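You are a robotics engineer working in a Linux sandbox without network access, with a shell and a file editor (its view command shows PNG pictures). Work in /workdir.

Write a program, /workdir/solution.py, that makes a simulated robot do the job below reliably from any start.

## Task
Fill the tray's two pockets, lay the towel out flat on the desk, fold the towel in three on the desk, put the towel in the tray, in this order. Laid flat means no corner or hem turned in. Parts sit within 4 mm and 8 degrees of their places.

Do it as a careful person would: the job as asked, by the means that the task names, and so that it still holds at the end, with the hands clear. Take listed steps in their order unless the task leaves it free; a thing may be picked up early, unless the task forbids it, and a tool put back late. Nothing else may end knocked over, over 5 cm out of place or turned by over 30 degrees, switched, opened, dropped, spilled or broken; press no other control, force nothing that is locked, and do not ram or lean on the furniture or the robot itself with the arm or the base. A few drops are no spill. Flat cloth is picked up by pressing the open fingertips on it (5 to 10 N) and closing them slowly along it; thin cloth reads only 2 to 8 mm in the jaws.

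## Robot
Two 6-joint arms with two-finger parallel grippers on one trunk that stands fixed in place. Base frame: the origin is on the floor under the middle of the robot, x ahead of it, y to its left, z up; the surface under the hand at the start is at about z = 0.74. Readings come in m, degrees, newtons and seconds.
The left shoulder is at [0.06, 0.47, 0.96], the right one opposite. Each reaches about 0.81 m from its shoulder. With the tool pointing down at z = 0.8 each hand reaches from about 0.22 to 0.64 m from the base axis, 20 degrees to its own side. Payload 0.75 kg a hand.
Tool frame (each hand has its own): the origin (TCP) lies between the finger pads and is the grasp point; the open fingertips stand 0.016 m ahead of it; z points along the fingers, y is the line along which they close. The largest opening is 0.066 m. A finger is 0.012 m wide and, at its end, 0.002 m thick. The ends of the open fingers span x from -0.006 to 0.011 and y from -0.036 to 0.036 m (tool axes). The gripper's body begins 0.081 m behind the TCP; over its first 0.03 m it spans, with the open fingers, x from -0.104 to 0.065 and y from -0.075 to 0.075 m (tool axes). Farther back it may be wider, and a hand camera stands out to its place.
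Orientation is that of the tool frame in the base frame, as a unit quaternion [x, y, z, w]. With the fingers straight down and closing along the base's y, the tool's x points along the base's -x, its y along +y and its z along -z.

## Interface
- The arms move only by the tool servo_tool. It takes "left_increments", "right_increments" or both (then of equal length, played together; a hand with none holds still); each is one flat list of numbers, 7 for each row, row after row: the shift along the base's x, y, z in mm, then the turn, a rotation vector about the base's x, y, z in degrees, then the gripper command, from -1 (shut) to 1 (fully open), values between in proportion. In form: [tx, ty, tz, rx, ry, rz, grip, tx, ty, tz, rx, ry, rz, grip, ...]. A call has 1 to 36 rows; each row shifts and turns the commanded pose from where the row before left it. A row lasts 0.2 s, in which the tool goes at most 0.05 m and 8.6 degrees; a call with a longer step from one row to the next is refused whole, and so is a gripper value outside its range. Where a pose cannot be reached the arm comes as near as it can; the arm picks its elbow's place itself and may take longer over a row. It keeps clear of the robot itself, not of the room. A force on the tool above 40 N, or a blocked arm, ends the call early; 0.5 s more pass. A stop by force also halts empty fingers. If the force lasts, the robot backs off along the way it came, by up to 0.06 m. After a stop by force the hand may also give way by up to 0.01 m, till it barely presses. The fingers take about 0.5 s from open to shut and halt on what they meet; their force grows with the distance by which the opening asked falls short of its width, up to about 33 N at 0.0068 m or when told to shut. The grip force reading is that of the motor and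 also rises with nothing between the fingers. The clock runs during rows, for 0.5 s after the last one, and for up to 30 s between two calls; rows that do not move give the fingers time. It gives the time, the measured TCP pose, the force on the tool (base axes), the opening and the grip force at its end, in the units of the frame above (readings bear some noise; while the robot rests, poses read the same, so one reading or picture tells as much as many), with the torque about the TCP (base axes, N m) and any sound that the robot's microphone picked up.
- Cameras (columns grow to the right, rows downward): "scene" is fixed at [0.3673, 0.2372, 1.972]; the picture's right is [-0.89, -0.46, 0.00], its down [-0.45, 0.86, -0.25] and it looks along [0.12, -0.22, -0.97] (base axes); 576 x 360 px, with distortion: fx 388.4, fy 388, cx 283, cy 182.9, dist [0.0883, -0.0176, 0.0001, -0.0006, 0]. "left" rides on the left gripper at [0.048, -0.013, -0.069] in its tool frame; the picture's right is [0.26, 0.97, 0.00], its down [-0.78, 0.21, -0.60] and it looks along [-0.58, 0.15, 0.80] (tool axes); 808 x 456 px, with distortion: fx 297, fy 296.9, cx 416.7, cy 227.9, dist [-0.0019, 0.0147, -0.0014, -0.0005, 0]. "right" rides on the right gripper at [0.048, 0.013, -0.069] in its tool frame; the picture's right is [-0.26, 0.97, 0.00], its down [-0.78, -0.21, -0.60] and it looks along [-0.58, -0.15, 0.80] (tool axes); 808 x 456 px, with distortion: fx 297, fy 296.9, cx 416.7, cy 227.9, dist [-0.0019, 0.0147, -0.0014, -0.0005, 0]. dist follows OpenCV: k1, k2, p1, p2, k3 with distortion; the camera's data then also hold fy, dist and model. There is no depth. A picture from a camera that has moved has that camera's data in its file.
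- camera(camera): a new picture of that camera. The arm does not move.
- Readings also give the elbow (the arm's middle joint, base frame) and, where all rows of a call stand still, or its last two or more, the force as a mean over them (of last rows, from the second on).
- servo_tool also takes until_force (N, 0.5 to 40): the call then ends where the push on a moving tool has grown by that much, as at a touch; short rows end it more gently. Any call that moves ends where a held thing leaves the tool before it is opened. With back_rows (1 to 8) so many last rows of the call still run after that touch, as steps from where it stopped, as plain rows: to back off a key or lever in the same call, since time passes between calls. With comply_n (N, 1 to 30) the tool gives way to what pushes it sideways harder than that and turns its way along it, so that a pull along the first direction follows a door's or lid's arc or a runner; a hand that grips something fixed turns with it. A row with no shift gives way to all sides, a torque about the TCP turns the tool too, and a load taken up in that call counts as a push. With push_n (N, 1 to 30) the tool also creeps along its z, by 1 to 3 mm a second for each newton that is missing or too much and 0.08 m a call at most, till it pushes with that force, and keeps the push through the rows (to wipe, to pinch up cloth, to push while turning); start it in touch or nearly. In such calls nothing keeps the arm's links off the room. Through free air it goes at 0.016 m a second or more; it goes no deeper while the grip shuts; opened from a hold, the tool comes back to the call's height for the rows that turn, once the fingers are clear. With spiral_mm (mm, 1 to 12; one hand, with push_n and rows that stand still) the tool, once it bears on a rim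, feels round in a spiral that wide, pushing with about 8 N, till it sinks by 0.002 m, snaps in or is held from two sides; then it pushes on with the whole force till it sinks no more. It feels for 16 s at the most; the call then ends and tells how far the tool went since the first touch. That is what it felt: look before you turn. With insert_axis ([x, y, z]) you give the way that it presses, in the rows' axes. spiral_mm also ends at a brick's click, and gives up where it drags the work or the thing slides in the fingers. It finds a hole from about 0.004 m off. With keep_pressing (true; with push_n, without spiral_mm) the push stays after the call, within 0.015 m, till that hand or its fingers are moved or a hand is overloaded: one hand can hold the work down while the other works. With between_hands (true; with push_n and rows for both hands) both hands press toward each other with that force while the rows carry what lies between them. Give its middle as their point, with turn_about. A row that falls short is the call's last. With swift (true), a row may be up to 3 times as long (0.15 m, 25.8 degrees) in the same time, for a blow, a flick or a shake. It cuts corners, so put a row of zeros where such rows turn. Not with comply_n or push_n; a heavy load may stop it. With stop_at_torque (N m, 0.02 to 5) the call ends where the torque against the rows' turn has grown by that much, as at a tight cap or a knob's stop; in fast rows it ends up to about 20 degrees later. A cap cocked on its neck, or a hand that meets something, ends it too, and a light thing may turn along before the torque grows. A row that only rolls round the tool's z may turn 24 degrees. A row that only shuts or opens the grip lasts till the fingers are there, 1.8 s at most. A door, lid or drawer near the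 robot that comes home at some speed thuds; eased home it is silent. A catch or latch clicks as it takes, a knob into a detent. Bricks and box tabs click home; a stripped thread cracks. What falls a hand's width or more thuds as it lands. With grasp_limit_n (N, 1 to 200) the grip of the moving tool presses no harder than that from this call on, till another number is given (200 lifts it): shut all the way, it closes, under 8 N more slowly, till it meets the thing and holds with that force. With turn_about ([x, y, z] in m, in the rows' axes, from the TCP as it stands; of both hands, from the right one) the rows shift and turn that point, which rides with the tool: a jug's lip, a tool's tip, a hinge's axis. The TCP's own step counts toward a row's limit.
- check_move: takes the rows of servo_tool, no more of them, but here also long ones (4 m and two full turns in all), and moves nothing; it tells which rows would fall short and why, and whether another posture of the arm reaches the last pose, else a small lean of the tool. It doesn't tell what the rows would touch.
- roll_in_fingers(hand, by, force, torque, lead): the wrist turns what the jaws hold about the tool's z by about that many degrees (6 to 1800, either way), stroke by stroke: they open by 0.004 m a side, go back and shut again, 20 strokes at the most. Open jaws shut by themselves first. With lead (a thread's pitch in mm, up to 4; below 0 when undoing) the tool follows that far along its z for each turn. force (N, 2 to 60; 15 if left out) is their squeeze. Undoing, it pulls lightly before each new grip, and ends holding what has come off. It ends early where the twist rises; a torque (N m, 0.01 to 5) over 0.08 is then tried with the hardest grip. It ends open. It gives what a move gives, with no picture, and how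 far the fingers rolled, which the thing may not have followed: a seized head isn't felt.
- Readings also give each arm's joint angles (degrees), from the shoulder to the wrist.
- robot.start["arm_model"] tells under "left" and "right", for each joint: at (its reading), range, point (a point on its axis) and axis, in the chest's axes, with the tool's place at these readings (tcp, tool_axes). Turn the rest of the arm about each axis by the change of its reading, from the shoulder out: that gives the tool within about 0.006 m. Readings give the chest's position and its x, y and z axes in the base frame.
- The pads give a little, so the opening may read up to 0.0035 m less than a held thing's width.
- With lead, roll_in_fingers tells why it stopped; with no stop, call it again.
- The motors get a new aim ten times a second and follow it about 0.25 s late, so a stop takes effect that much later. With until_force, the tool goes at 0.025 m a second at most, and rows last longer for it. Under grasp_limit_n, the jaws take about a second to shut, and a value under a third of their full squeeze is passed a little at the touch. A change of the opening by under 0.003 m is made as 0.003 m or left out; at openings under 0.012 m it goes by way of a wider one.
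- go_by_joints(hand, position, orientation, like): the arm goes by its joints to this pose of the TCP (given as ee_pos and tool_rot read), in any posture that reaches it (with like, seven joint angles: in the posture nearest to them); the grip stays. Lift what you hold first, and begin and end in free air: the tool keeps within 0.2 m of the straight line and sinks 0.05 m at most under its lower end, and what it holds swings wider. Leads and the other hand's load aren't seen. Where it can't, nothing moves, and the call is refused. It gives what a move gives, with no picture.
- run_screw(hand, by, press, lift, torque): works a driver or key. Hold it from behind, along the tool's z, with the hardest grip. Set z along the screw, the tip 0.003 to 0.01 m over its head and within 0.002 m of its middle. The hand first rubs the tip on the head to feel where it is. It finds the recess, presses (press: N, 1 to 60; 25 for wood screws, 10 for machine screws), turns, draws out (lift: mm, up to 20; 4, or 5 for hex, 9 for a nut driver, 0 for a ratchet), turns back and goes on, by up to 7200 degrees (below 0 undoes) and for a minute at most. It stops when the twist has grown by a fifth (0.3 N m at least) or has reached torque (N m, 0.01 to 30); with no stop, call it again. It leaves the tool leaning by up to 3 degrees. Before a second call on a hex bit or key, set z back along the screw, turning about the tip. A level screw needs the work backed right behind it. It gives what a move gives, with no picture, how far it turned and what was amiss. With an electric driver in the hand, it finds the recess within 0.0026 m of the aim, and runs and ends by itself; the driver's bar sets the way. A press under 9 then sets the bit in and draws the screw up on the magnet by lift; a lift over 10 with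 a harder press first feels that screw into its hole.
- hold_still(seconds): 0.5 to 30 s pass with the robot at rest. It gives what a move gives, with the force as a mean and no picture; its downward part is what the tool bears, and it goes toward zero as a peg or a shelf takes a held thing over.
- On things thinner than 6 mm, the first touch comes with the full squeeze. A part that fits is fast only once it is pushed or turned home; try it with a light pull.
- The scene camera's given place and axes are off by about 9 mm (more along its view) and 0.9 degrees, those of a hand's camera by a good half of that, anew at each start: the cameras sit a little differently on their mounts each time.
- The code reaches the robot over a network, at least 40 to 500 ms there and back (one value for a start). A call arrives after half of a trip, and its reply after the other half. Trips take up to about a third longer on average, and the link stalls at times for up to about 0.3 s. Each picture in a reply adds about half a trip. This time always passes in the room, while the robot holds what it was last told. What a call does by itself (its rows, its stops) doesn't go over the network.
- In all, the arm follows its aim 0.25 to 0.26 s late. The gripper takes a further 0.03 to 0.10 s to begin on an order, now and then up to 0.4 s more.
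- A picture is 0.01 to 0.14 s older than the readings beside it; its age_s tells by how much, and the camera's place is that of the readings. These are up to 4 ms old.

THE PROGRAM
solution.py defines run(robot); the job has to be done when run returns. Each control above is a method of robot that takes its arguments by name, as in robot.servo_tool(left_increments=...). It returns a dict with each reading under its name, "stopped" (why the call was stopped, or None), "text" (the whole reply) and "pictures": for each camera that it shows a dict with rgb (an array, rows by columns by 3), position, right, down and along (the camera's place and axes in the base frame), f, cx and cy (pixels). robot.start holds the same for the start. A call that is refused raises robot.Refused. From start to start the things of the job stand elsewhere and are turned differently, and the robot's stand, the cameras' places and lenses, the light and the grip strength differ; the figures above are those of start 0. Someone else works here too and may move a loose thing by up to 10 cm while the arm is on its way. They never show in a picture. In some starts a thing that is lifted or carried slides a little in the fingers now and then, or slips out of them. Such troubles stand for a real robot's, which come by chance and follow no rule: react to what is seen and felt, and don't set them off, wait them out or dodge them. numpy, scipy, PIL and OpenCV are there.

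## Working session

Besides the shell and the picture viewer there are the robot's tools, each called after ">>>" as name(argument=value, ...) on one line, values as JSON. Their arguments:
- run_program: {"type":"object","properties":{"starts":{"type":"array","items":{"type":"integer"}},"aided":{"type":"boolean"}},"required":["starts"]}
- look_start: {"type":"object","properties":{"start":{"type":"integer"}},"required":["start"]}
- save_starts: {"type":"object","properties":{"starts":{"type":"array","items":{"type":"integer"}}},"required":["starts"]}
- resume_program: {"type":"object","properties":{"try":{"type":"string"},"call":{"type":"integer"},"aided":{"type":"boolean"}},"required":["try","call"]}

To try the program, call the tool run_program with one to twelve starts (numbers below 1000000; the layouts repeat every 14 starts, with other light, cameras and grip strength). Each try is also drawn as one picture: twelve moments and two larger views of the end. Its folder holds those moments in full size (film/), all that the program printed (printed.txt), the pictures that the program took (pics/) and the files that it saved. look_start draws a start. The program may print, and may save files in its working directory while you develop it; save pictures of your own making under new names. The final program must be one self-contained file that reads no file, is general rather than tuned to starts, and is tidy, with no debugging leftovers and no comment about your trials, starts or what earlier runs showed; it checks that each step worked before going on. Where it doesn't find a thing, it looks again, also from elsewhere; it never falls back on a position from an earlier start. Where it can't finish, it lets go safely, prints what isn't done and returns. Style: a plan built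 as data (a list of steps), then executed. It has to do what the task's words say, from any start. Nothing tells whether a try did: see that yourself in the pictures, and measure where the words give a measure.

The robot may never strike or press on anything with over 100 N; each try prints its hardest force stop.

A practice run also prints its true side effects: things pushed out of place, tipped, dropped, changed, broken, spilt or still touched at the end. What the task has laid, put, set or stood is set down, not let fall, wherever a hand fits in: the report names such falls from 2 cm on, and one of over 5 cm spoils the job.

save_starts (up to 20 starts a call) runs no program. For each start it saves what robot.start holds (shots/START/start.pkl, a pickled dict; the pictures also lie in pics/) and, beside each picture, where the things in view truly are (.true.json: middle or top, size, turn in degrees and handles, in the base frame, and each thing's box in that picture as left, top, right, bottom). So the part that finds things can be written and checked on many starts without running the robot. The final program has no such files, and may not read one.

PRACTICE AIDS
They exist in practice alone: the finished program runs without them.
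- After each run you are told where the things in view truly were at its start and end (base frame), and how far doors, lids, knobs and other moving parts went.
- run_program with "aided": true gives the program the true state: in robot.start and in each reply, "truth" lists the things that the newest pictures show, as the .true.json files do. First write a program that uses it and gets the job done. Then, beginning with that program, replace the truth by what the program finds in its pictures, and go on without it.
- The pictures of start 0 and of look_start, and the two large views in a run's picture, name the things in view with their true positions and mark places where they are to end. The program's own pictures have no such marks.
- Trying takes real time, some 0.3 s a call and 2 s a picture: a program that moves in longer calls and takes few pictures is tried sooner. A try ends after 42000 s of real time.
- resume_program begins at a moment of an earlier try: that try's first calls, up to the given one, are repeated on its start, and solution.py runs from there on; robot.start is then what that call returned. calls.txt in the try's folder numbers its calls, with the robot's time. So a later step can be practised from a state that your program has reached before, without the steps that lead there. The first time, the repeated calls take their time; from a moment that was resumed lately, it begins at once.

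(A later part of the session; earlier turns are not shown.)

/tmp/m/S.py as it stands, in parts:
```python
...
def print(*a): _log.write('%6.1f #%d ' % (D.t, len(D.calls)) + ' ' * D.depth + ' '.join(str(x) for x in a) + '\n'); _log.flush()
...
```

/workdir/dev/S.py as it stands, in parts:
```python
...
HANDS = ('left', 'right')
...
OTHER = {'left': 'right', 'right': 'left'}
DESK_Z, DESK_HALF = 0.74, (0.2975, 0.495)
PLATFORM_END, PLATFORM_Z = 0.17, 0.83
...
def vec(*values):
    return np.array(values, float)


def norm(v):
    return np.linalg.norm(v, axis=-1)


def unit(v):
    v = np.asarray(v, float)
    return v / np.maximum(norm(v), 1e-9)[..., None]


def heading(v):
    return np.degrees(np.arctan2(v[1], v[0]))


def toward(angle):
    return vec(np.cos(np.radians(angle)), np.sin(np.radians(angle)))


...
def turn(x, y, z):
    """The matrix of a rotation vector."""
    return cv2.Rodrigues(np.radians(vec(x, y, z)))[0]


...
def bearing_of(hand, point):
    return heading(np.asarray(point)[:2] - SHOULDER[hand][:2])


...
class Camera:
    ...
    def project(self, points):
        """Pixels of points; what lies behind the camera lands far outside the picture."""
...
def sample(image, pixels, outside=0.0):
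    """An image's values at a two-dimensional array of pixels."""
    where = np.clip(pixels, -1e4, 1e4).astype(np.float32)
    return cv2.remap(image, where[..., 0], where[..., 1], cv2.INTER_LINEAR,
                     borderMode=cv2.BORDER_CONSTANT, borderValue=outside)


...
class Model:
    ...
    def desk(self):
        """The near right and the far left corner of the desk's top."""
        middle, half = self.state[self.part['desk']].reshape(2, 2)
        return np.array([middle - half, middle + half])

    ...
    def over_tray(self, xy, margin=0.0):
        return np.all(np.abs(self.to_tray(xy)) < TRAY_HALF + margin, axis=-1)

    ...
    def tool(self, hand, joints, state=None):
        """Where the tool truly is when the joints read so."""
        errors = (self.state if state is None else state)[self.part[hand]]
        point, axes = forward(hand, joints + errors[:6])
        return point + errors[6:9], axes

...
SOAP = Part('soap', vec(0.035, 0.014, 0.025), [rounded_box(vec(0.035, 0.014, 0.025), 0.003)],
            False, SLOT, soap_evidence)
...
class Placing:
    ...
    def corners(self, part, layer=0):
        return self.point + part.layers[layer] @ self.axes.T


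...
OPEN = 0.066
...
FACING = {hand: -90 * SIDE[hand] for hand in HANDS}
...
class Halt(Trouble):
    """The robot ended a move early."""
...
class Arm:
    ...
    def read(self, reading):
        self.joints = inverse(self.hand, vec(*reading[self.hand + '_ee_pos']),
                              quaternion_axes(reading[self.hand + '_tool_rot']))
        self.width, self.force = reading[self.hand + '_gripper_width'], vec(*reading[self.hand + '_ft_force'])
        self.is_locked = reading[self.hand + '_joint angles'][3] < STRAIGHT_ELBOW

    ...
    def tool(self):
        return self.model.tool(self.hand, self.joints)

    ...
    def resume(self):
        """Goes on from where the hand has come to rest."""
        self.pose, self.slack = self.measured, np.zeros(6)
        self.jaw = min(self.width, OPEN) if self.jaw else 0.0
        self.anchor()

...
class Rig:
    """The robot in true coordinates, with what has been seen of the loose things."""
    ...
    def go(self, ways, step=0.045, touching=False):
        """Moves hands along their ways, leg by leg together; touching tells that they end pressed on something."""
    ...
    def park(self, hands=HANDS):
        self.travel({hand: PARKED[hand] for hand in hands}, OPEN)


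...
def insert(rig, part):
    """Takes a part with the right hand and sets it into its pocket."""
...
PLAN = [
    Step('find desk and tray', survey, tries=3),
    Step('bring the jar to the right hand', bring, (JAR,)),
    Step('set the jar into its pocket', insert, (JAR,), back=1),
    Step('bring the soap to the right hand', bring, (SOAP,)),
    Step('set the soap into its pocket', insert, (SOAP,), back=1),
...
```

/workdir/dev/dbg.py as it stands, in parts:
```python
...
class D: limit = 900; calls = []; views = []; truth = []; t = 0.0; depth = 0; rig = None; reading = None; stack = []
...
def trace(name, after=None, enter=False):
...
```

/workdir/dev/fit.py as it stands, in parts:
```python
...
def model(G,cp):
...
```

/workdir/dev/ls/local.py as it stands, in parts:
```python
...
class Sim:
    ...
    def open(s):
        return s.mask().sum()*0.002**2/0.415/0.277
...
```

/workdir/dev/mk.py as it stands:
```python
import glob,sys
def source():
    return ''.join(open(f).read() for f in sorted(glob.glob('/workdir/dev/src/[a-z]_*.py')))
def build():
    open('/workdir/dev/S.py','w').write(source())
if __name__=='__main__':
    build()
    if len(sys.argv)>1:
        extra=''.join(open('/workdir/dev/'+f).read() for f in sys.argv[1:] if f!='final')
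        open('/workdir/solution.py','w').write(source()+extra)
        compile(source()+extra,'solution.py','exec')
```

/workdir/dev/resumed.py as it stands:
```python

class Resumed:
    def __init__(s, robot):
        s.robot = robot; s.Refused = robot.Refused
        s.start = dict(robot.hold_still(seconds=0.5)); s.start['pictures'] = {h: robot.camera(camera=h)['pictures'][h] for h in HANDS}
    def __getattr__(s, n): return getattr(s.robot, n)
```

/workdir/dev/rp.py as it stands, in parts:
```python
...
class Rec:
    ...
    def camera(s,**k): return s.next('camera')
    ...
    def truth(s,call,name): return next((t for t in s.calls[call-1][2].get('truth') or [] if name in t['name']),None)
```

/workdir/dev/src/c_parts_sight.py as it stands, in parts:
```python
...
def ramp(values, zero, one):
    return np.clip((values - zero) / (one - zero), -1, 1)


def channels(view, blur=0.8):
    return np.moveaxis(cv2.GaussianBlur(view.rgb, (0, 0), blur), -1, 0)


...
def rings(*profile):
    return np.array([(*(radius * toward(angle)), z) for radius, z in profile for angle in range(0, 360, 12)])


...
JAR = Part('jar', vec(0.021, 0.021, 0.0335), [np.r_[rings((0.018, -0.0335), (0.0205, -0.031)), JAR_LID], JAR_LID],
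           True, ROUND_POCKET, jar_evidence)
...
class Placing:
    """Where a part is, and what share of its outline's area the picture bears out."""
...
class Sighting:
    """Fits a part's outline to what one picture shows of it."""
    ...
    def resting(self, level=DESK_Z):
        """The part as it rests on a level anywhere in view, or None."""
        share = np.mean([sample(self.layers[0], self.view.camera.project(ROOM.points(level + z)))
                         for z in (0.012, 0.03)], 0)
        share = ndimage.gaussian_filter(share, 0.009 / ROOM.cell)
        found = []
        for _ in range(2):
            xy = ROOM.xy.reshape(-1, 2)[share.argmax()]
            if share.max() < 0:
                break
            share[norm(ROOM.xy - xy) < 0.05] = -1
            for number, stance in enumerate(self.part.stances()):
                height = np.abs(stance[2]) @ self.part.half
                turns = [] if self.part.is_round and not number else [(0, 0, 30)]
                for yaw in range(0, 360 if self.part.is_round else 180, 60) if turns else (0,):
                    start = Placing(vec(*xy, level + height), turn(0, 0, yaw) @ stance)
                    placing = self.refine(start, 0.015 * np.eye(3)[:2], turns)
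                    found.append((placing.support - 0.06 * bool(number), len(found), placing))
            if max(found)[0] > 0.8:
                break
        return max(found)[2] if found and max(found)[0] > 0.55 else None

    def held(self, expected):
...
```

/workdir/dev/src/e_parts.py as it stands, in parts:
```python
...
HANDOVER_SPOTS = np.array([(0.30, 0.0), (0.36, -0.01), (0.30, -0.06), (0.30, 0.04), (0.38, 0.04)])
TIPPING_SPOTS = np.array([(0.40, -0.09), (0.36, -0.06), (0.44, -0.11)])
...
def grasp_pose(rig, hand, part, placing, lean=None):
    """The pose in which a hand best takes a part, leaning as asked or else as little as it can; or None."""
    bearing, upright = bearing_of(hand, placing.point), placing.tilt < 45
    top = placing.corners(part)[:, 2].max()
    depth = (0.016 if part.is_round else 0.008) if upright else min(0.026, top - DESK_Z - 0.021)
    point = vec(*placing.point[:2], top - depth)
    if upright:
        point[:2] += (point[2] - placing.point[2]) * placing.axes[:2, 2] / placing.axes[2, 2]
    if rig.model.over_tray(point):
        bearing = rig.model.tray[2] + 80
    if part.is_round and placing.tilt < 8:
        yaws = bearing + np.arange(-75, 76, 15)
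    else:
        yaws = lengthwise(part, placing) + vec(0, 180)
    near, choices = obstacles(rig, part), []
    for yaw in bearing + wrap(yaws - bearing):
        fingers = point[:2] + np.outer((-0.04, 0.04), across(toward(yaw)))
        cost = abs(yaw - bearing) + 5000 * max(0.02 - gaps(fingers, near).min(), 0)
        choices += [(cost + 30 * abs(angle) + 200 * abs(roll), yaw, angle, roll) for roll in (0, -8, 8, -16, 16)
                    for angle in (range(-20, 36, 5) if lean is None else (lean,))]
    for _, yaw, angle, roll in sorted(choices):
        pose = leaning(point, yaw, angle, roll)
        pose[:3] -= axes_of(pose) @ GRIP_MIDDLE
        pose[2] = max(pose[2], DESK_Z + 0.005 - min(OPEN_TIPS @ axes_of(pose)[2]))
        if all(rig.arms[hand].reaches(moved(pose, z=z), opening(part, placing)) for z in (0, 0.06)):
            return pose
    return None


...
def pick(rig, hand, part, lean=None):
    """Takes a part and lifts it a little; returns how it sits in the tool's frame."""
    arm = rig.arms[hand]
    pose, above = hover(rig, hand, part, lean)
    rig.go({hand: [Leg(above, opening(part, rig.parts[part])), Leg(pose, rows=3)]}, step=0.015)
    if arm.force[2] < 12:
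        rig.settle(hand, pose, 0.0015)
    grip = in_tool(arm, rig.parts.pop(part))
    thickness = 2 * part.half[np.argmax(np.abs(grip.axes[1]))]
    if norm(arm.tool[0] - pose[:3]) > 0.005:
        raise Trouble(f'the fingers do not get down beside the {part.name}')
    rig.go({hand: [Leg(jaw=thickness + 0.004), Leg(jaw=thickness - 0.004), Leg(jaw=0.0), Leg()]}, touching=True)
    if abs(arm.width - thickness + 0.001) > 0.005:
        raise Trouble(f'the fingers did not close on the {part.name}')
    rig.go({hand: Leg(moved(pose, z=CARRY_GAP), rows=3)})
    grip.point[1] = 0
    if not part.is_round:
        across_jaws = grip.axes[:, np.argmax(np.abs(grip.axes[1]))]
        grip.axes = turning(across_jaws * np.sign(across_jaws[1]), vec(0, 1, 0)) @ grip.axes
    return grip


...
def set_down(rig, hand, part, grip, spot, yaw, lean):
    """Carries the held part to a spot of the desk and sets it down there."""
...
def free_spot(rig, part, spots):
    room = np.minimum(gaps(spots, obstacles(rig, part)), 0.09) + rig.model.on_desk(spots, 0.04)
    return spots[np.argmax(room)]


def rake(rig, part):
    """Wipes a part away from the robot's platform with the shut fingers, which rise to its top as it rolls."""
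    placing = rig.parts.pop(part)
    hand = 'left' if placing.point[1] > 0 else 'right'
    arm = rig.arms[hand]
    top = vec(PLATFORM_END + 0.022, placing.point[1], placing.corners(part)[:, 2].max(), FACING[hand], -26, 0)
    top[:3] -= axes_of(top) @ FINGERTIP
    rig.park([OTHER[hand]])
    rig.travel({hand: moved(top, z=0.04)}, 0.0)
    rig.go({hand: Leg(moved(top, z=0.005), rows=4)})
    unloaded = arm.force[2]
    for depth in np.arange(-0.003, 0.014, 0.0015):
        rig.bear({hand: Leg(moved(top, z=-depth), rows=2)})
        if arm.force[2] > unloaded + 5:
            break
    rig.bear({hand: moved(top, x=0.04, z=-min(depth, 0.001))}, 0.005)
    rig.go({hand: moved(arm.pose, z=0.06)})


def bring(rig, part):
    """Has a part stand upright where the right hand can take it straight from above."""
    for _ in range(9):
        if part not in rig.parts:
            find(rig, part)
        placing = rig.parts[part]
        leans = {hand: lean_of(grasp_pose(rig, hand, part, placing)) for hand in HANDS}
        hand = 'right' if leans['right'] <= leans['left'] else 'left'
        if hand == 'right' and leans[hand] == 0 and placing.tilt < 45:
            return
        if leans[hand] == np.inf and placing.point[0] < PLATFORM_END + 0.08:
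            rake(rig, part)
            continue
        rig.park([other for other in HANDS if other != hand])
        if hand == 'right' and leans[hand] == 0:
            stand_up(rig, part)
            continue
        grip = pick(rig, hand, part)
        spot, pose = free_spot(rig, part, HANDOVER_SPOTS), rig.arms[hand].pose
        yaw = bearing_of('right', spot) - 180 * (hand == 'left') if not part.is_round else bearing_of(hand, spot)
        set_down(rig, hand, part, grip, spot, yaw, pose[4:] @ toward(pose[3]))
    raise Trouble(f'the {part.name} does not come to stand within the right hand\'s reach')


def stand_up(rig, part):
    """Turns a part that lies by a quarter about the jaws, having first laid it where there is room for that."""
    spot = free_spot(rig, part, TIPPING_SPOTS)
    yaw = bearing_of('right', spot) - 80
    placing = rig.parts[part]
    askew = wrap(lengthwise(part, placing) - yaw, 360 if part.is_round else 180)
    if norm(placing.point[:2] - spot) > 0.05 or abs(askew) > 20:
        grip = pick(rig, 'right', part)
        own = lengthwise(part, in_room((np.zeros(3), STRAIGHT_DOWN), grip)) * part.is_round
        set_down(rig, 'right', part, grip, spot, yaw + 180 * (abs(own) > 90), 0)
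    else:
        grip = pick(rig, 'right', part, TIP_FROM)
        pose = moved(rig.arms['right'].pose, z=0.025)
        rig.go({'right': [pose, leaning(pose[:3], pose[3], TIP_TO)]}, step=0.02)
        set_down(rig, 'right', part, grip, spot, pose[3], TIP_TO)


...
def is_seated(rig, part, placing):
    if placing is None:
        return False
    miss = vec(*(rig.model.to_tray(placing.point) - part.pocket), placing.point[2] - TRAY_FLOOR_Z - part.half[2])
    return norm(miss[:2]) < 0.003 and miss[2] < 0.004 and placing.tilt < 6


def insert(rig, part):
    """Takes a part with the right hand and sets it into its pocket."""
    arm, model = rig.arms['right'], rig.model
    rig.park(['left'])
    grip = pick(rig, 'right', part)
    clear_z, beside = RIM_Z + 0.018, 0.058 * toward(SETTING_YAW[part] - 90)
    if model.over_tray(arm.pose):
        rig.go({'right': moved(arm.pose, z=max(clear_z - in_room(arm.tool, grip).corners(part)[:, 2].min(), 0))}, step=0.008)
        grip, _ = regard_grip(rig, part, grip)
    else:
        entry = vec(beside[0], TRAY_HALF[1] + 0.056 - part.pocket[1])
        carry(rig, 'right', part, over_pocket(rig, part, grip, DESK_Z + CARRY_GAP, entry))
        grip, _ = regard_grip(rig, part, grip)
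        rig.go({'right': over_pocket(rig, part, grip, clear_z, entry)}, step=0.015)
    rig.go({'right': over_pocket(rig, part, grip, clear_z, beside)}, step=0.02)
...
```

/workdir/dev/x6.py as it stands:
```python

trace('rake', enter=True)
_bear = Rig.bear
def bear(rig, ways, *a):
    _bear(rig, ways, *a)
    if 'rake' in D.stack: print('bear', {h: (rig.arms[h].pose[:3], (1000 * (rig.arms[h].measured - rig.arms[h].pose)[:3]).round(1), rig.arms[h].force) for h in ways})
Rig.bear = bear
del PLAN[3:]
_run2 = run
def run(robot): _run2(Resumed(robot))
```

```bash
cd /workdir && cat dev/pc.py; ls runs/025_start560007/pics | head -8; ls runs/025_start560007/pics | wc -l; python3 dev/pc.py 025_start560007 3 0.72 64 122 134 145 159 165 168 215 219
```

```text
# pc.py run cols scale calls... : pictures by call number (log.txt numbering); run may change inline as @run
import sys,pickle,glob,os,cv2,numpy as np
args=sys.argv[1:]; run=args[0]; cols=int(args[1]); sc=float(args[2]); ims=[]
def files(run):
    d='/workdir/runs/'+run; L=pickle.load(open(d+'/log.pkl','rb'))
    fs=sorted(glob.glob(d+'/pics/*.png'),key=lambda f:int(os.path.basename(f).split('_')[0]))
    return dict(zip([k+1 for k,c in enumerate(L['calls']) if c[0]=='camera'],fs[3:]))
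F=files(run)
for a in args[3:]:
    if a[0]=='@': run=a[1:]; F=files(run); continue
    for k in ([int(a)] if '-' not in a else [k for k in F if int(a.split('-')[0])<=k<=int(a.split('-')[1])]):
        im=cv2.resize(cv2.imread(F[k]),(int(808*sc),int(456*sc))); cv2.putText(im,'%s #%d %s'%(run[-7:],k,F[k].split('_')[-1][:-4]),(3,14),0,0.5,(0,255,255),1); ims.append(im)
while len(ims)%cols: ims.append(ims[0]*0)
cv2.imwrite('/workdir/dev/v.png',np.vstack([np.hstack(ims[i:i+cols]) for i in range(0,len(ims),cols)]))
046_left.json
046_left.png
047_right.json
047_right.png
050_scene.json
050_scene.png
052_left.json
052_left.png
180
```

View /workdir/dev/v.png

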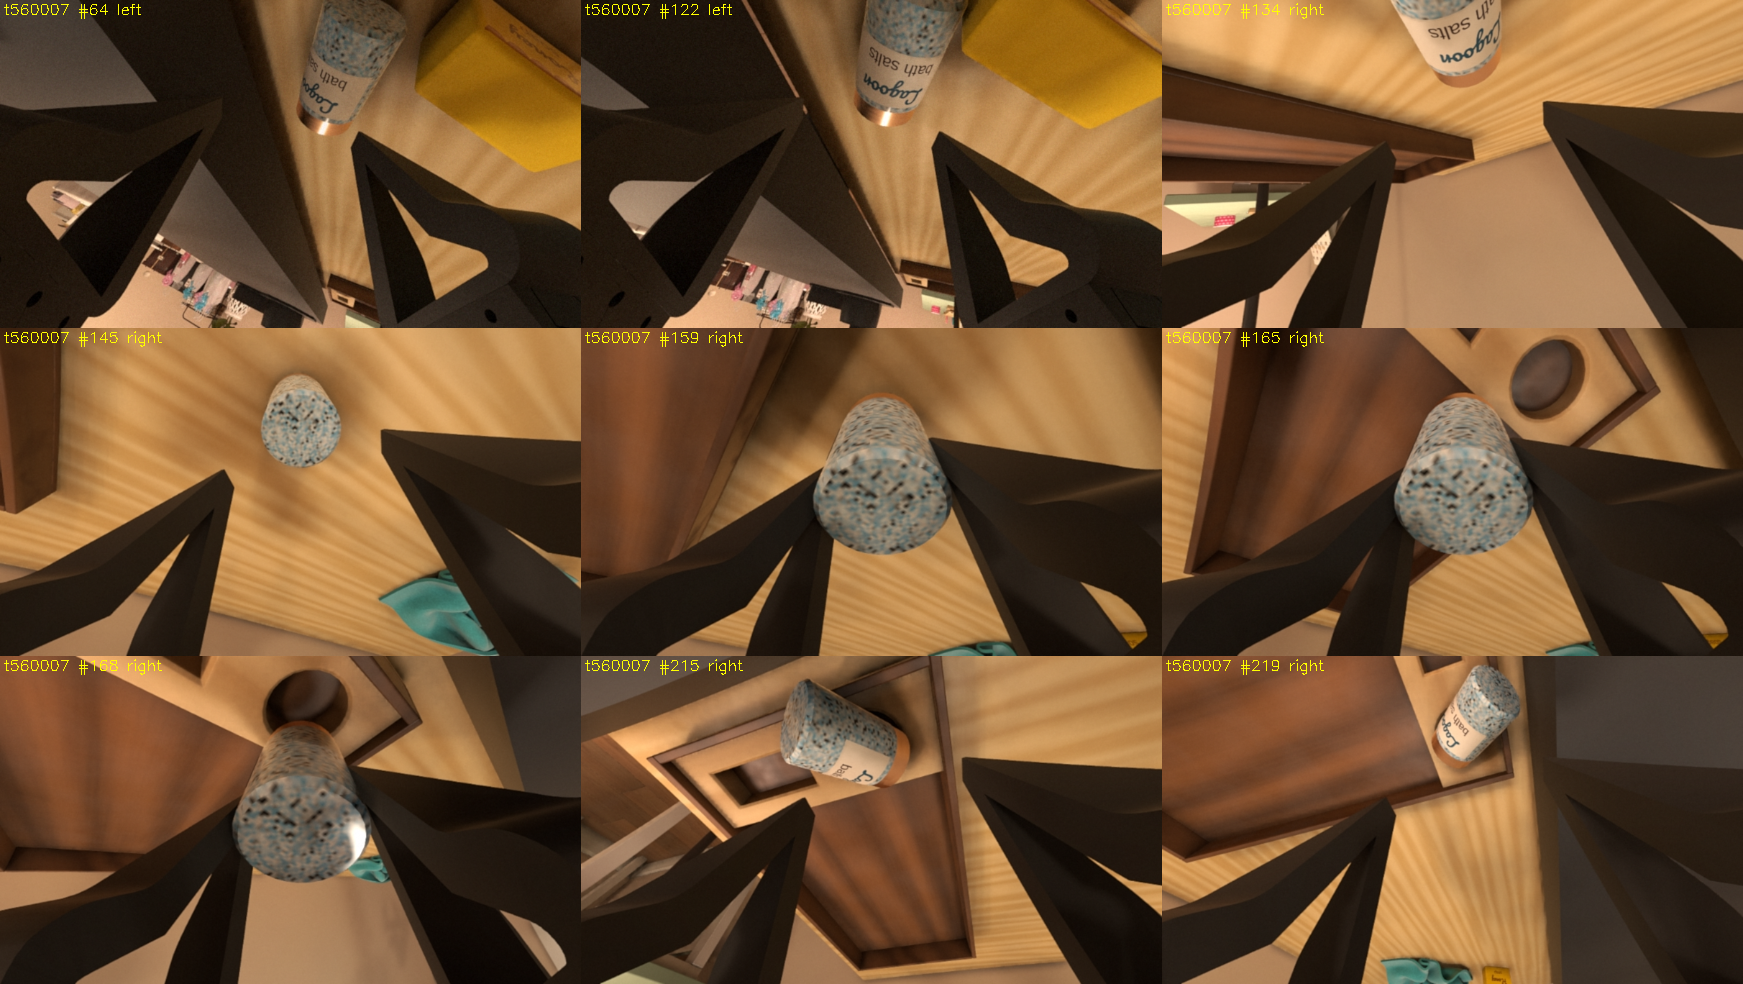

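```bash
cd /workdir; cat dev/rp.py; sed -n '/^def sample/,/^$/p' dev/src/a_geometry.py; grep -h "sight  jar" runs/014_start44/log.txt runs/015_start52/log.txt runs/01[13]_*/log.txt | grep "tilt 90 yaw" | wc -l
```

```text
# replay helpers: recorded calls + pictures of a run
import pickle,glob,json,cv2,numpy as np,sys,os,copy
sys.path.insert(0,'/workdir/dev')
import mk; mk.build()
from S import *
import S
np.set_printoptions(precision=3,suppress=True,linewidth=200)
class Rec:
    def __init__(s,run):
        s.dir='/workdir/runs/'+run; L=pickle.load(open(s.dir+'/log.pkl','rb')); s.calls=L['calls']; s.views=L['views']
        files=sorted(glob.glob(s.dir+'/pics/*.png'),key=lambda f:int(os.path.basename(f).split('_')[0]))
        s.start=dict(L['start']); s.start['pictures']={}
        for f in files[:3]:
            n=f[:-4].split('_')[-1]; p=json.load(open(f[:-4]+'.json')); p['rgb']=cv2.imread(f)[...,::-1]; s.start['pictures'][n]=p
        s.files=dict(zip([k for k,c in enumerate(s.calls) if c[0]=='camera'],files[3:])); s.k=0
    class Refused(Exception): pass
    def reply(s,k):
        r=dict(s.calls[k][2])
        if k in s.files:
            n=s.calls[k][1]['camera']; assert n in s.files[k]
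            r['pictures']={n:dict(r['pictures'][n],rgb=cv2.imread(s.files[k])[...,::-1])}
        return r
    def next(s,name):
        assert s.calls[s.k][0]==name,(s.k,name); s.k+=1; return s.reply(s.k-1)
    def servo_tool(s,**k): return s.next('servo_tool')
    def camera(s,**k): return s.next('camera')
    def hold_still(s,**k): return s.next('hold_still')
    def model_at(s,v):
        m=Model(s.start); m.state=v['state'].copy(); m.cov=v['cov'].astype(float); m.cov=(m.cov+m.cov.T)/2+1e-11*np.eye(len(m.cov)); m.gain=dict(v['gain']); return m
    def view(s,call,m=None):
        "view whose camera call has number `call` (1-based, as in log.txt)"
        v=next(v for v in s.views if v['call']==call); m=m or s.model_at(v)
        return m,m.view(v["name"],s.reply(call-1)["pictures"][v["name"]],*((v["arms"][v["name"]][1],v["width"]) if v["name"] in HANDS else ()))
    def truth(s,call,name): return next((t for t in s.calls[call-1][2].get('truth') or [] if name in t['name']),None)
def sample(image, pixels, outside=0.0):
    """An image's values at a two-dimensional array of pixels."""
    where = np.clip(pixels, -1e4, 1e4).astype(np.float32)
    return cv2.remap(image, where[..., 0], where[..., 1], cv2.INTER_LINEAR,
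                     borderMode=cv2.BORDER_CONSTANT, borderValue=outside)

0
```

```bash
cd /workdir && python3 - <<'EOF'
import sys; sys.path.insert(0,'dev'); from sub import sub
sub('c_parts_sight.py',[
("""        return max(found)[2] if found and max(found)[0] > 0.55 else None
""","""        return self.right_way_round(max(found)[2]) if found and max(found)[0] > 0.55 else None

    def lid_evidence(self, placing):
        \"\"\"How much more of a jar's upper end, where it faces the camera, looks like copper than like the salts.\"\"\"
        band, face = rings((0.021, 0.027)), rings((0.012, 0.0335))
        points = placing.point + np.r_[band, face] @ placing.axes.T
        rays = self.view.camera.place - points
        areas = np.sum(unit(np.r_[band * (1, 1, 0), face * (0, 0, 1)]) @ placing.axes.T * rays, 1) / norm(rays) ** 3
        red, green, blue = channels(self.view, 1.0)
        copper = ramp(blue / (red + green + blue + 20), 0.225, 0.205) * (blue < 200) * (1 - self.view.hidden)
        return np.maximum(areas, 0) @ sample(copper, self.view.camera.project(points[None]))[0]

    def right_way_round(self, placing):
        \"\"\"A jar that lies has the same outline end for end; its lid tells which way it points.\"\"\"
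        if not self.part.is_round or placing.tilt < 45:
            return placing
        return max(placing, Placing(placing.point, placing.axes @ turn(180, 0, 0), placing.support), key=self.lid_evidence)
""")])
EOF
cat > dev/t82.py <<'EOF'
exec(open('/workdir/dev/rp.py').read())
for run in sys.argv[1:]:
    R=Rec(run)
    for l in open(R.dir+'/log.txt'):
        if 'sight  jar' in l and '= P(' in l and 'TRUE' in l and 'pocket' not in l:
            call=int(l.split('#')[1].split()[0]); name=l.split('sight  jar ')[1].split()[0]
            v=[v for v in R.views if v['call']<=call and v['name']==name][-1]
            m,view=R.view(v['call']); s=Sighting(JAR,view,m); p=s.resting()
            if p is None: continue
            t=R.truth(v['call'],'jar') or R.truth(call,'jar'); f=Placing(p.point,p.axes@turn(180,0,0))
            a,b=s.lid_evidence(p),s.lid_evidence(f)
            print(run[-8:],v['call'],name,'tilt %.0f lid heading %4.0f  ev %6.0f %6.0f'%(p.tilt,heading(p.axes[:,2]),a,b),'true',t and (t['tilt'],t['yaw']))
EOF
python3 dev/t82.py 025_start560007 024_start560007 2>&1 | head -50
```

```text
Traceback (most recent call last):
  File "/workdir/dev/t82.py", line 8, in <module>
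    m,view=R.view(v['call']); s=Sighting(JAR,view,m); p=s.resting()
           ~~~~~~^^^^^^^^^^^
  File "<string>", line 33, in view
  File "<string>", line 20, in reply
AssertionError
```

```bash
cd /workdir && sed -i 's/for f in files\[:3\]:/off=len(files)-sum(c[0]=="camera" for c in s.calls)\n        for f in files[:off]:/; s/files\[3:\]))/files[off:]))/' dev/rp.py && sed -i "s/,fs\[3:\]))/,fs[len(fs)-sum(c[0]=='camera' for c in L['calls']):]))/" dev/pc.py && python3 dev/t82.py 025_start560007 024_start560007 2>&1 | head -50
```

```text
rt560007 24 right tilt 90 lid heading -113  ev     50     -5 true (90, -24.0)
rt560007 40 right tilt 90 lid heading -111  ev     45     -4 true (90, 157.0)
rt560007 62 left tilt 90 lid heading -111  ev    183      0 true (90, 157.0)
rt560007 67 left tilt 90 lid heading -113  ev    262   -799 true (90, 157.0)
rt560007 72 left tilt 90 lid heading -112  ev    193      0 true (90, 157.0)
rt560007 77 left tilt 90 lid heading -113  ev    261   -757 true (90, 157.0)
rt560007 82 left tilt 90 lid heading -113  ev     45    -65 true (90, 157.0)
rt560007 87 left tilt 90 lid heading -113  ev    268   -897 true (90, 157.0)
rt560007 93 right tilt 90 lid heading -108  ev     45     -3 true (90, 157.0)
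rt560007 117 left tilt 90 lid heading -110  ev    190      0 true (90, 157.0)
rt560007 122 left tilt 90 lid heading -113  ev    249   -931 true (90, 157.0)
rt560007 124 left tilt 90 lid heading -111  ev    246   -600 true (90, 157.0)
rt560007 134 right tilt 90 lid heading  -63  ev    562   -459 true (90, -153.0)
rt560007 145 right tilt 90 lid heading  -33  ev    287      0 true (90, -122.0)
rt560007 159 right tilt 0 lid heading    0  ev  -2105     24 true (180, -99.0)
rt560007 24 right tilt 90 lid heading -115  ev     47     -5 true (90, -24.0)
rt560007 39 right tilt 90 lid heading -112  ev     45     -4 true (90, 157.0)
rt560007 63 left tilt 90 lid heading -111  ev    185      0 true (90, 157.0)
rt560007 68 left tilt 90 lid heading -117  ev    233   -381 true (90, 157.0)
rt560007 74 left tilt 90 lid heading -114  ev    282   -554 true (90, 157.0)
rt560007 80 left tilt 90 lid heading -114  ev    236   -994 true (90, 157.0)
rt560007 82 left tilt 90 lid heading -115  ev    292   -159 true (90, 157.0)
rt560007 84 left tilt 90 lid heading -114  ev    259   -906 true (90, 157.0)
rt560007 86 left tilt 90 lid heading -115  ev    275   -487 true (90, 157.0)
rt560007 88 left tilt 90 lid heading -113  ev    252   -963 true (90, 157.0)
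rt560007 92 left tilt 90 lid heading -114  ev    284   -282 true (90, 157.0)
rt560007 94 left tilt 90 lid heading -114  ev    240  -1044 true (90, 157.0)
rt560007 96 left tilt 90 lid heading -115  ev    262   -542 true (90, 157.0)
rt560007 98 left tilt 90 lid heading -115  ev    266   -863 true (90, 157.0)
rt560007 104 left tilt 90 lid heading -113  ev    283   -420 true (90, 157.0)
rt560007 106 left tilt 90 lid heading -114  ev    242   -956 true (90, 157.0)
rt560007 108 left tilt 90 lid heading -114  ev    276   -667 true (90, 157.0)
rt560007 114 left tilt 90 lid heading -114  ev    269   -545 true (90, 157.0)
```

```bash
cd /workdir && python3 - <<'EOF'
import sys; sys.path.insert(0,'dev'); from sub import sub
sub('e_parts.py',[
("""    top = placing.corners(part)[:, 2].max()
    depth = (0.016 if part.is_round else 0.008) if upright else min(0.026, top - DESK_Z - 0.021)
    point = vec(*placing.point[:2], top - depth)
""","""    heights = placing.corners(part)[:, 2]
    depth = (0.016 if part.is_round else 0.008) if upright else 0.026
    point = vec(*placing.point[:2], heights.max() - depth)
"""),
("max(pose[2], DESK_Z + 0.005 - min(","max(pose[2], heights.min() + 0.005 - min("),
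("""    if norm(arm.tool[0] - pose[:3]) > 0.005:
        raise""","""    if norm(arm.tool[0] - pose[:3]) > 0.005:
        rig.go({hand: above}, step=0.015)
        raise"""),
("""    top = vec(PLATFORM_END + 0.022, placing.point[1], placing.corners(part)[:, 2].max(), FACING[hand], -26, 0)
""","""    x = max(placing.point[0] - 0.02, PLATFORM_END + 0.022)
    top = vec(x, placing.point[1], placing.corners(part)[:, 2].max(), FACING[hand], -26, 0)
"""),
("""        if leans[hand] == np.inf and placing.point[0] < PLATFORM_END + 0.08:
            rake(rig, part)
            continue
        rig.park([other for other in HANDS if other != hand])
        if hand == 'right' and leans[hand] == 0:
            stand_up(rig, part)
            continue
        grip = pick(rig, hand, part)
        spot, pose = free_spot(rig, part, HANDOVER_SPOTS), rig.arms[hand].pose
        yaw = bearing_of('right', spot) - 180 * (hand == 'left') if not part.is_round else bearing_of(hand, spot)
        set_down(rig, hand, part, grip, spot, yaw, pose[4:] @ toward(pose[3]))
""","""        is_awkward = leans[hand] > (15 if placing.tilt > 45 else 90)
        if part is JAR and placing.tilt > 45 and is_beside_soap(rig, placing):
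            bring(rig, SOAP)
            insert(rig, SOAP)
            del rig.parts[JAR]
        elif is_awkward and placing.point[0] < PLATFORM_END + 0.09 and not rig.model.over_tray(placing.point):
            rake(rig, part)
        elif hand == 'right' and leans[hand] == 0:
            stand_up(rig, part)
        else:
            hand_over(rig, hand, part)
"""),
('''def bring(rig, part):''','''def hand_over(rig, hand, part):
    """Moves a part to the middle of the desk."""
    rig.park([OTHER[hand]])
    grip = pick(rig, hand, part)
    spot, pose = free_spot(rig, part, HANDOVER_SPOTS), rig.arms[hand].pose
    yaw = bearing_of('right', spot) - 180 * (hand == 'left') if not part.is_round else bearing_of(hand, spot)
    set_down(rig, hand, part, grip, spot, yaw, pose[4:] @ toward(pose[3]))


def is_beside_soap(rig, placing):
    """Whether the soap is on the desk so near that the fingers would come down on it."""
    soap = rig.parts.get(SOAP)
    return soap is not None and not rig.model.over_tray(soap.point) and norm(soap.point - placing.point) < 0.11


def bring(rig, part):'''),
("""    spot = free_spot(rig, part, TIPPING_SPOTS)
""","""    rig.park(['left'])
    spot = free_spot(rig, part, TIPPING_SPOTS)
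"""),
("""    arm, model = rig.arms['right'], rig.model
    rig.park(['left'])
""","""    arm, model = rig.arms['right'], rig.model
    if is_seated(rig, part, rig.parts[part]):
        return
    rig.park(['left'])
"""),
])
EOF
cat > dev/x7.py <<'EOF'

trace('rake', enter=True); trace('hand_over', enter=True)
del PLAN[5:]
D.limit = 800
_play = Rig.play
def play(rig, paths, touching):
    if not hasattr(D, 'slips'):
        rng = np.random.default_rng(int(1e7 * abs(rig.robot.start['left_ee_pos'][0] + rig.robot.start['right_ee_pos'][1])))
        D.slips = [rng.integers(3, 55), rng.integers(50, 110)]; print('SLIPS', D.slips)
    for hand, path in paths.items():
        arm = rig.arms[hand]
        if D.slips and arm.jaw == 0 and arm.width > 0.02 and not touching and 'free_hands' not in D.stack and 'pick' not in D.stack:
            last = arm.pose
            for k, point in enumerate(path):
                D.slips[0] -= norm(point[:3] - last[:3]) > 0.004; last = point
                if D.slips[0] <= 0:
                    D.slips.pop(0); path = [p.copy() for p in path[:k + 3]]
                    for p in path[k:]: p[6] = min(arm.width + 0.008, OPEN)
                    print('FORCED SLIP', hand, D.stack, path[k][:3])
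                    _play(rig, {hand: path}, False)
                    arm.jaw = arm.width; arm.resume()
                    raise Halt('the held thing left the tool (forced)')
    _play(rig, paths, touching)
Rig.play = play
EOF
python3 dev/mk.py dbg.py && python3 dev/mock2.py 0 2>&1 | tail -5 | cut -c1-200; python3 dev/mk.py dbg.py x7.py
```

```text
g TROUBLE the towel hangs too short for that
g ok 18 s, cpu 0.1
g TROUBLE the towel hangs too short for that
g ok 18 s, cpu 0.1
g ok 27 s, cpu 1.9
```

>>> run_program(starts=[140,141,142,143,144,145,146,147,148,149,150,151], aided=true)

```text
start 140: the program ran to its end; ended at 537 s after 123 calls; force stops 0; side effects: none; picture: runs/026_start140/film.png
truly, at the start (base frame, m): bath salts jar middle [0.303, 0.163, 0.773], turned 178.0 degrees; wrapped soap middle [0.385, 0.344, 0.765], turned -104.0 degrees; towel middle [0.63, 0.278, 0.761], its own corners [[0.619, 0.344, 0.743], [0.543, 0.234, 0.743], [0.751, 0.171, 0.743], [0.646, 0.396, 0.76]], 29% lying open; desk top [0.549, -0.04, 0.74], turned -90.0 degrees; tray top [0.528, -0.385, 0.745], turned -90.0 degrees
truly, at the end (base frame, m): bath salts jar middle [0.434, -0.455, 0.766], turned -88.0 degrees; wrapped soap middle [0.385, 0.344, 0.765], turned -104.0 degrees; towel middle [0.63, 0.278, 0.761], its own corners [[0.619, 0.344, 0.743], [0.543, 0.234, 0.743], [0.751, 0.171, 0.743], [0.646, 0.396, 0.76]], 29% lying open; desk top [0.549, -0.04, 0.74], turned -90.0 degrees; tray top [0.528, -0.385, 0.745], turned -90.0 degrees; gift tray middle [0.495, -0.385, 0.757], turned -90.0 degrees

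start 141: the program ran to its end; ended at 275 s after 153 calls; force stops 0; side effects: none; picture: runs/026_start141/film.png
truly, at the start (base frame, m): bath salts jar middle [0.286, 0.282, 0.773], turned -143.0 degrees; wrapped soap middle [0.426, 0.446, 0.765], turned 98.0 degrees; towel middle [0.536, 0.324, 0.759], its own corners [[0.538, 0.388, 0.743], [0.437, 0.311, 0.743], [0.636, 0.196, 0.743], [0.548, 0.436, 0.765]], 30% lying open; desk top [0.499, 0.01, 0.74], turned -90.0 degrees; tray top [0.478, -0.335, 0.745], turned -90.0 degrees; gift tray middle [0.445, -0.335, 0.757], turned -90.0 degrees
truly, at the end (base frame, m): bath salts jar middle [0.285, -0.287, 0.778], turned 32.0 degrees; wrapped soap middle [0.283, -0.373, 0.77], turned 90.0 degrees; towel middle [0.536, 0.324, 0.759], its own corners [[0.538, 0.388, 0.743], [0.437, 0.311, 0.743], [0.636, 0.196, 0.743], [0.548, 0.436, 0.765]], 30% lying open; desk top [0.499, 0.01, 0.74], turned -90.0 degrees; tray top [0.478, -0.335, 0.745], turned -90.0 degrees; gift tray middle [0.445, -0.335, 0.757], turned -90.0 degrees

start 142: the program ran to its end; ended at 295 s after 146 calls; force stops 0; side effects: none; picture: runs/026_start142/film.png
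truly, at the start (base frame, m): bath salts jar middle [0.344, 0.301, 0.773], turned 113.0 degrees; wrapped soap middle [0.343, 0.421, 0.765], turned -51.0 degrees; towel middle [0.55, 0.367, 0.759], its own corners [[0.528, 0.442, 0.743], [0.452, 0.323, 0.743], [0.695, 0.299, 0.743], [0.498, 0.439, 0.76]], 31% lying open; desk top [0.499, 0.01, 0.74], turned -90.0 degrees; tray top [0.478, -0.335, 0.745], turned -90.0 degrees; gift tray middle [0.445, -0.335, 0.757], turned -90.0 degrees
truly, at the end (base frame, m): bath salts jar middle [0.285, -0.286, 0.778], turned 18.0 degrees; wrapped soap middle [0.284, -0.373, 0.77], turned -90.0 degrees; towel middle [0.55, 0.367, 0.759], its own corners [[0.528, 0.442, 0.743], [0.452, 0.323, 0.743], [0.695, 0.299, 0.743], [0.498, 0.439, 0.76]], 31% lying open; desk top [0.499, 0.01, 0.74], turned -90.0 degrees; tray top [0.478, -0.335, 0.745], turned -90.0 degrees; gift tray middle [0.445, -0.335, 0.757], turned -90.0 degrees

start 143: the program ran to its end; ended at 201 s after 108 calls; force stops 0; side effects: none; picture: runs/026_start143/film.png
truly, at the start (base frame, m): bath salts jar middle [0.403, 0.402, 0.773], turned -59.0 degrees; wrapped soap middle [0.3, 0.389, 0.765], turned -1.0 degrees; towel middle [0.549, 0.274, 0.759], its own corners [[0.556, 0.348, 0.743], [0.448, 0.266, 0.743], [0.645, 0.129, 0.743], [0.597, 0.386, 0.757]], 33% lying open; desk top [0.499, 0.01, 0.74], turned -90.0 degrees; tray top [0.478, -0.335, 0.745], turned -90.0 degrees; gift tray middle [0.445, -0.335, 0.757], turned -90.0 degrees
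truly, at the end (base frame, m): bath salts jar middle [0.285, -0.287, 0.778], turned -136.0 degrees; wrapped soap middle [0.284, -0.374, 0.77], turned -90.0 degrees; towel middle [0.549, 0.274, 0.759], its own corners [[0.556, 0.348, 0.743], [0.448, 0.266, 0.743], [0.645, 0.129, 0.743], [0.597, 0.386, 0.757]], 33% lying open; desk top [0.499, 0.01, 0.74], turned -90.0 degrees; tray top [0.478, -0.335, 0.745], turned -90.0 degrees; gift tray middle [0.445, -0.335, 0.757], turned -90.0 degrees

start 144: the program ran to its end; ended at 364 s after 136 calls; force stops 0; side effects: none; picture: runs/026_start144/film.png
truly, at the start (base frame, m): bath salts jar middle [0.334, 0.278, 0.773], turned 91.0 degrees; wrapped soap middle [0.284, 0.439, 0.765], turned 98.0 degrees; towel middle [0.552, 0.306, 0.76], its own corners [[0.52, 0.36, 0.743], [0.475, 0.242, 0.743], [0.687, 0.297, 0.743], [0.484, 0.371, 0.745]], 27% lying open; desk top [0.499, 0.01, 0.74], turned -90.0 degrees; tray top [0.478, -0.335, 0.745], turned -90.0 degrees; gift tray middle [0.445, -0.335, 0.757], turned -90.0 degrees
truly, at the end (base frame, m): bath salts jar middle [0.344, -0.317, 0.779], turned 34.0 degrees; wrapped soap middle [0.284, 0.439, 0.765], turned 98.0 degrees; towel middle [0.552, 0.306, 0.76], its own corners [[0.52, 0.36, 0.743], [0.475, 0.242, 0.743], [0.687, 0.297, 0.743], [0.484, 0.371, 0.745]], 27% lying open; desk top [0.499, 0.01, 0.74], turned -90.0 degrees; tray top [0.478, -0.335, 0.745], turned -90.0 degrees; gift tray middle [0.445, -0.335, 0.757], turned -90.0 degrees

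start 145: the program ran to its end; ended at 215 s after 115 calls; force stops 0; side effects: none; picture: runs/026_start145/film.png
truly, at the start (base frame, m): bath salts jar middle [0.365, 0.287, 0.773], turned -162.0 degrees; wrapped soap middle [0.285, 0.41, 0.765], turned 167.0 degrees; towel middle [0.555, 0.273, 0.758], its own corners [[0.51, 0.347, 0.743], [0.471, 0.211, 0.743], [0.709, 0.231, 0.743], [0.507, 0.385, 0.756]], 32% lying open; desk top [0.499, 0.01, 0.74], turned -90.0 degrees; tray top [0.478, -0.335, 0.745], turned -90.0 degrees; gift tray middle [0.445, -0.335, 0.757], turned -90.0 degrees
truly, at the end (base frame, m): bath salts jar middle [0.284, -0.287, 0.778], turned 90.0 degrees; wrapped soap middle [0.283, -0.374, 0.77], turned 90.0 degrees; towel middle [0.555, 0.273, 0.758], its own corners [[0.51, 0.347, 0.743], [0.471, 0.211, 0.743], [0.709, 0.231, 0.743], [0.507, 0.385, 0.756]], 32% lying open; desk top [0.499, 0.01, 0.74], turned -90.0 degrees; tray top [0.478, -0.335, 0.745], turned -90.0 degrees; gift tray middle [0.445, -0.335, 0.757], turned -90.0 degrees

start 146: the program ran to its end; ended at 206 s after 114 calls; force stops 0; side effects: none; picture: runs/026_start146/film.png
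truly, at the start (base frame, m): bath salts jar middle [0.374, 0.338, 0.773], turned -149.0 degrees; wrapped soap middle [0.351, 0.402, 0.765], turned 5.0 degrees; towel middle [0.549, 0.338, 0.759], its own corners [[0.559, 0.407, 0.743], [0.448, 0.333, 0.743], [0.635, 0.192, 0.743], [0.592, 0.441, 0.753]], 32% lying open; desk top [0.499, 0.01, 0.74], turned -90.0 degrees; tray top [0.478, -0.335, 0.745], turned -90.0 degrees; gift tray middle [0.445, -0.335, 0.757], turned -90.0 degrees
truly, at the end (base frame, m): bath salts jar middle [0.286, -0.285, 0.778], turned 170.0 degrees; wrapped soap middle [0.286, -0.372, 0.77], turned -90.0 degrees; towel middle [0.549, 0.338, 0.759], its own corners [[0.559, 0.407, 0.743], [0.448, 0.333, 0.743], [0.635, 0.192, 0.743], [0.592, 0.441, 0.753]], 32% lying open; desk top [0.499, 0.01, 0.74], turned -90.0 degrees; tray top [0.478, -0.335, 0.745], turned -90.0 degrees; gift tray middle [0.445, -0.335, 0.757], turned -90.0 degrees

start 147: the program ran to its end; ended at 266 s after 126 calls; force stops 0; side effects: none; picture: runs/026_start147/film.png
truly, at the start (base frame, m): bath salts jar middle [0.226, 0.287, 0.773], turned -133.0 degrees; wrapped soap middle [0.308, 0.324, 0.765], turned -34.0 degrees; towel middle [0.487, 0.305, 0.76], its own corners [[0.51, 0.372, 0.743], [0.387, 0.316, 0.743], [0.574, 0.177, 0.743], [0.484, 0.396, 0.76]], 29% lying open; desk top [0.449, 0.01, 0.74], turned -90.0 degrees; tray top [0.428, -0.335, 0.745], turned -90.0 degrees; gift tray middle [0.395, -0.335, 0.757], turned -90.0 degrees
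truly, at the end (base frame, m): bath salts jar middle [0.234, -0.288, 0.778], turned -74.0 degrees; wrapped soap middle [0.233, -0.374, 0.77], turned -90.0 degrees; towel middle [0.487, 0.305, 0.76], its own corners [[0.51, 0.372, 0.743], [0.387, 0.316, 0.743], [0.574, 0.177, 0.743], [0.484, 0.396, 0.76]], 29% lying open; desk top [0.449, 0.01, 0.74], turned -90.0 degrees; tray top [0.428, -0.335, 0.745], turned -90.0 degrees; gift tray middle [0.395, -0.335, 0.757], turned -90.0 degrees

start 148: the program ran to its end; ended at 172 s after 112 calls; force stops 0; side effects: none; picture: runs/026_start148/film.png
truly, at the start (base frame, m): bath salts jar middle [0.268, 0.32, 0.773], turned 138.0 degrees; wrapped soap middle [0.344, 0.433, 0.765], turned 58.0 degrees; towel middle [0.458, 0.356, 0.758], its own corners [[0.379, 0.374, 0.743], [0.361, 0.32, 0.744], [0.596, 0.259, 0.743], [0.465, 0.484, 0.743]], 33% lying open; desk top [0.449, 0.01, 0.74], turned -90.0 degrees; tray top [0.428, -0.335, 0.745], turned -90.0 degrees; gift tray middle [0.395, -0.335, 0.757], turned -90.0 degrees
truly, at the end (base frame, m): bath salts jar middle [0.233, -0.285, 0.778], turned 102.0 degrees; wrapped soap middle [0.234, -0.373, 0.77], turned -90.0 degrees; towel middle [0.458, 0.355, 0.757], its own corners [[0.38, 0.375, 0.743], [0.367, 0.312, 0.743], [0.596, 0.259, 0.743], [0.465, 0.484, 0.743]], 33% lying open; desk top [0.449, 0.01, 0.74], turned -90.0 degrees; tray top [0.428, -0.335, 0.745], turned -90.0 degrees; gift tray middle [0.395, -0.335, 0.757], turned -90.0 degrees

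start 149: the program ran to its end; ended at 204 s after 133 calls; force stops 0; side effects: none; picture: runs/026_start149/film.png
truly, at the start (base frame, m): bath salts jar middle [0.301, 0.316, 0.773], turned -104.0 degrees; wrapped soap middle [0.394, 0.422, 0.765], turned 32.0 degrees; towel middle [0.533, 0.283, 0.76], its own corners [[0.529, 0.35, 0.743], [0.438, 0.253, 0.743], [0.641, 0.15, 0.743], [0.583, 0.395, 0.754]], 30% lying open; desk top [0.499, 0.01, 0.74], turned -90.0 degrees; tray top [0.478, -0.335, 0.745], turned -90.0 degrees; gift tray middle [0.445, -0.335, 0.757], turned -90.0 degrees
truly, at the end (base frame, m): bath salts jar middle [0.284, -0.287, 0.778], turned 19.0 degrees; wrapped soap middle [0.283, -0.374, 0.77], turned -89.0 degrees; towel middle [0.533, 0.283, 0.76], its own corners [[0.529, 0.35, 0.743], [0.438, 0.253, 0.743], [0.641, 0.15, 0.743], [0.583, 0.395, 0.754]], 30% lying open; desk top [0.499, 0.01, 0.74], turned -90.0 degrees; tray top [0.478, -0.335, 0.745], turned -90.0 degrees; gift tray middle [0.445, -0.335, 0.757], turned -90.0 degrees

start 150: the program ran to its end; ended at 166 s after 110 calls; force stops 0; side effects: none; picture: runs/026_start150/film.png
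truly, at the start (base frame, m): bath salts jar middle [0.319, 0.305, 0.773], turned -172.0 degrees; wrapped soap middle [0.308, 0.41, 0.765], turned 52.0 degrees; towel middle [0.553, 0.315, 0.76], its own corners [[0.515, 0.391, 0.743], [0.467, 0.262, 0.743], [0.699, 0.278, 0.744], [0.489, 0.382, 0.757]], 29% lying open; desk top [0.499, 0.01, 0.74], turned -90.0 degrees; tray top [0.478, -0.335, 0.745], turned -90.0 degrees; gift tray middle [0.445, -0.335, 0.757], turned -90.0 degrees
truly, at the end (base frame, m): bath salts jar middle [0.283, -0.287, 0.778], turned 149.0 degrees; wrapped soap middle [0.283, -0.373, 0.77], turned -90.0 degrees; towel middle [0.553, 0.315, 0.76], its own corners [[0.515, 0.391, 0.743], [0.467, 0.262, 0.743], [0.699, 0.278, 0.744], [0.489, 0.382, 0.757]], 29% lying open; desk top [0.499, 0.01, 0.74], turned -90.0 degrees; tray top [0.478, -0.335, 0.745], turned -90.0 degrees; gift tray middle [0.445, -0.335, 0.757], turned -90.0 degrees

start 151: the program ran to its end; ended at 290 s after 154 calls; force stops 0; side effects: none; picture: runs/026_start151/film.png
truly, at the start (base frame, m): bath salts jar middle [0.365, 0.293, 0.773], turned -128.0 degrees; wrapped soap middle [0.313, 0.433, 0.765], turned -126.0 degrees; towel middle [0.551, 0.338, 0.759], its own corners [[0.571, 0.421, 0.743], [0.452, 0.333, 0.743], [0.64, 0.188, 0.743], [0.602, 0.444, 0.758]], 34% lying open; desk top [0.499, 0.01, 0.74], turned -90.0 degrees; tray top [0.478, -0.335, 0.745], turned -90.0 degrees; gift tray middle [0.445, -0.335, 0.757], turned -90.0 degrees
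truly, at the end (base frame, m): bath salts jar middle [0.285, -0.286, 0.778], turned -52.0 degrees; wrapped soap middle [0.283, -0.372, 0.77], turned 90.0 degrees; towel middle [0.551, 0.338, 0.759], its own corners [[0.571, 0.421, 0.743], [0.452, 0.333, 0.743], [0.64, 0.188, 0.743], [0.602, 0.444, 0.758]], 34% lying open; desk top [0.499, 0.01, 0.74], turned -90.0 degrees; tray top [0.478, -0.335, 0.745], turned -90.0 degrees; gift tray middle [0.445, -0.335, 0.757], turned -90.0 degrees
```

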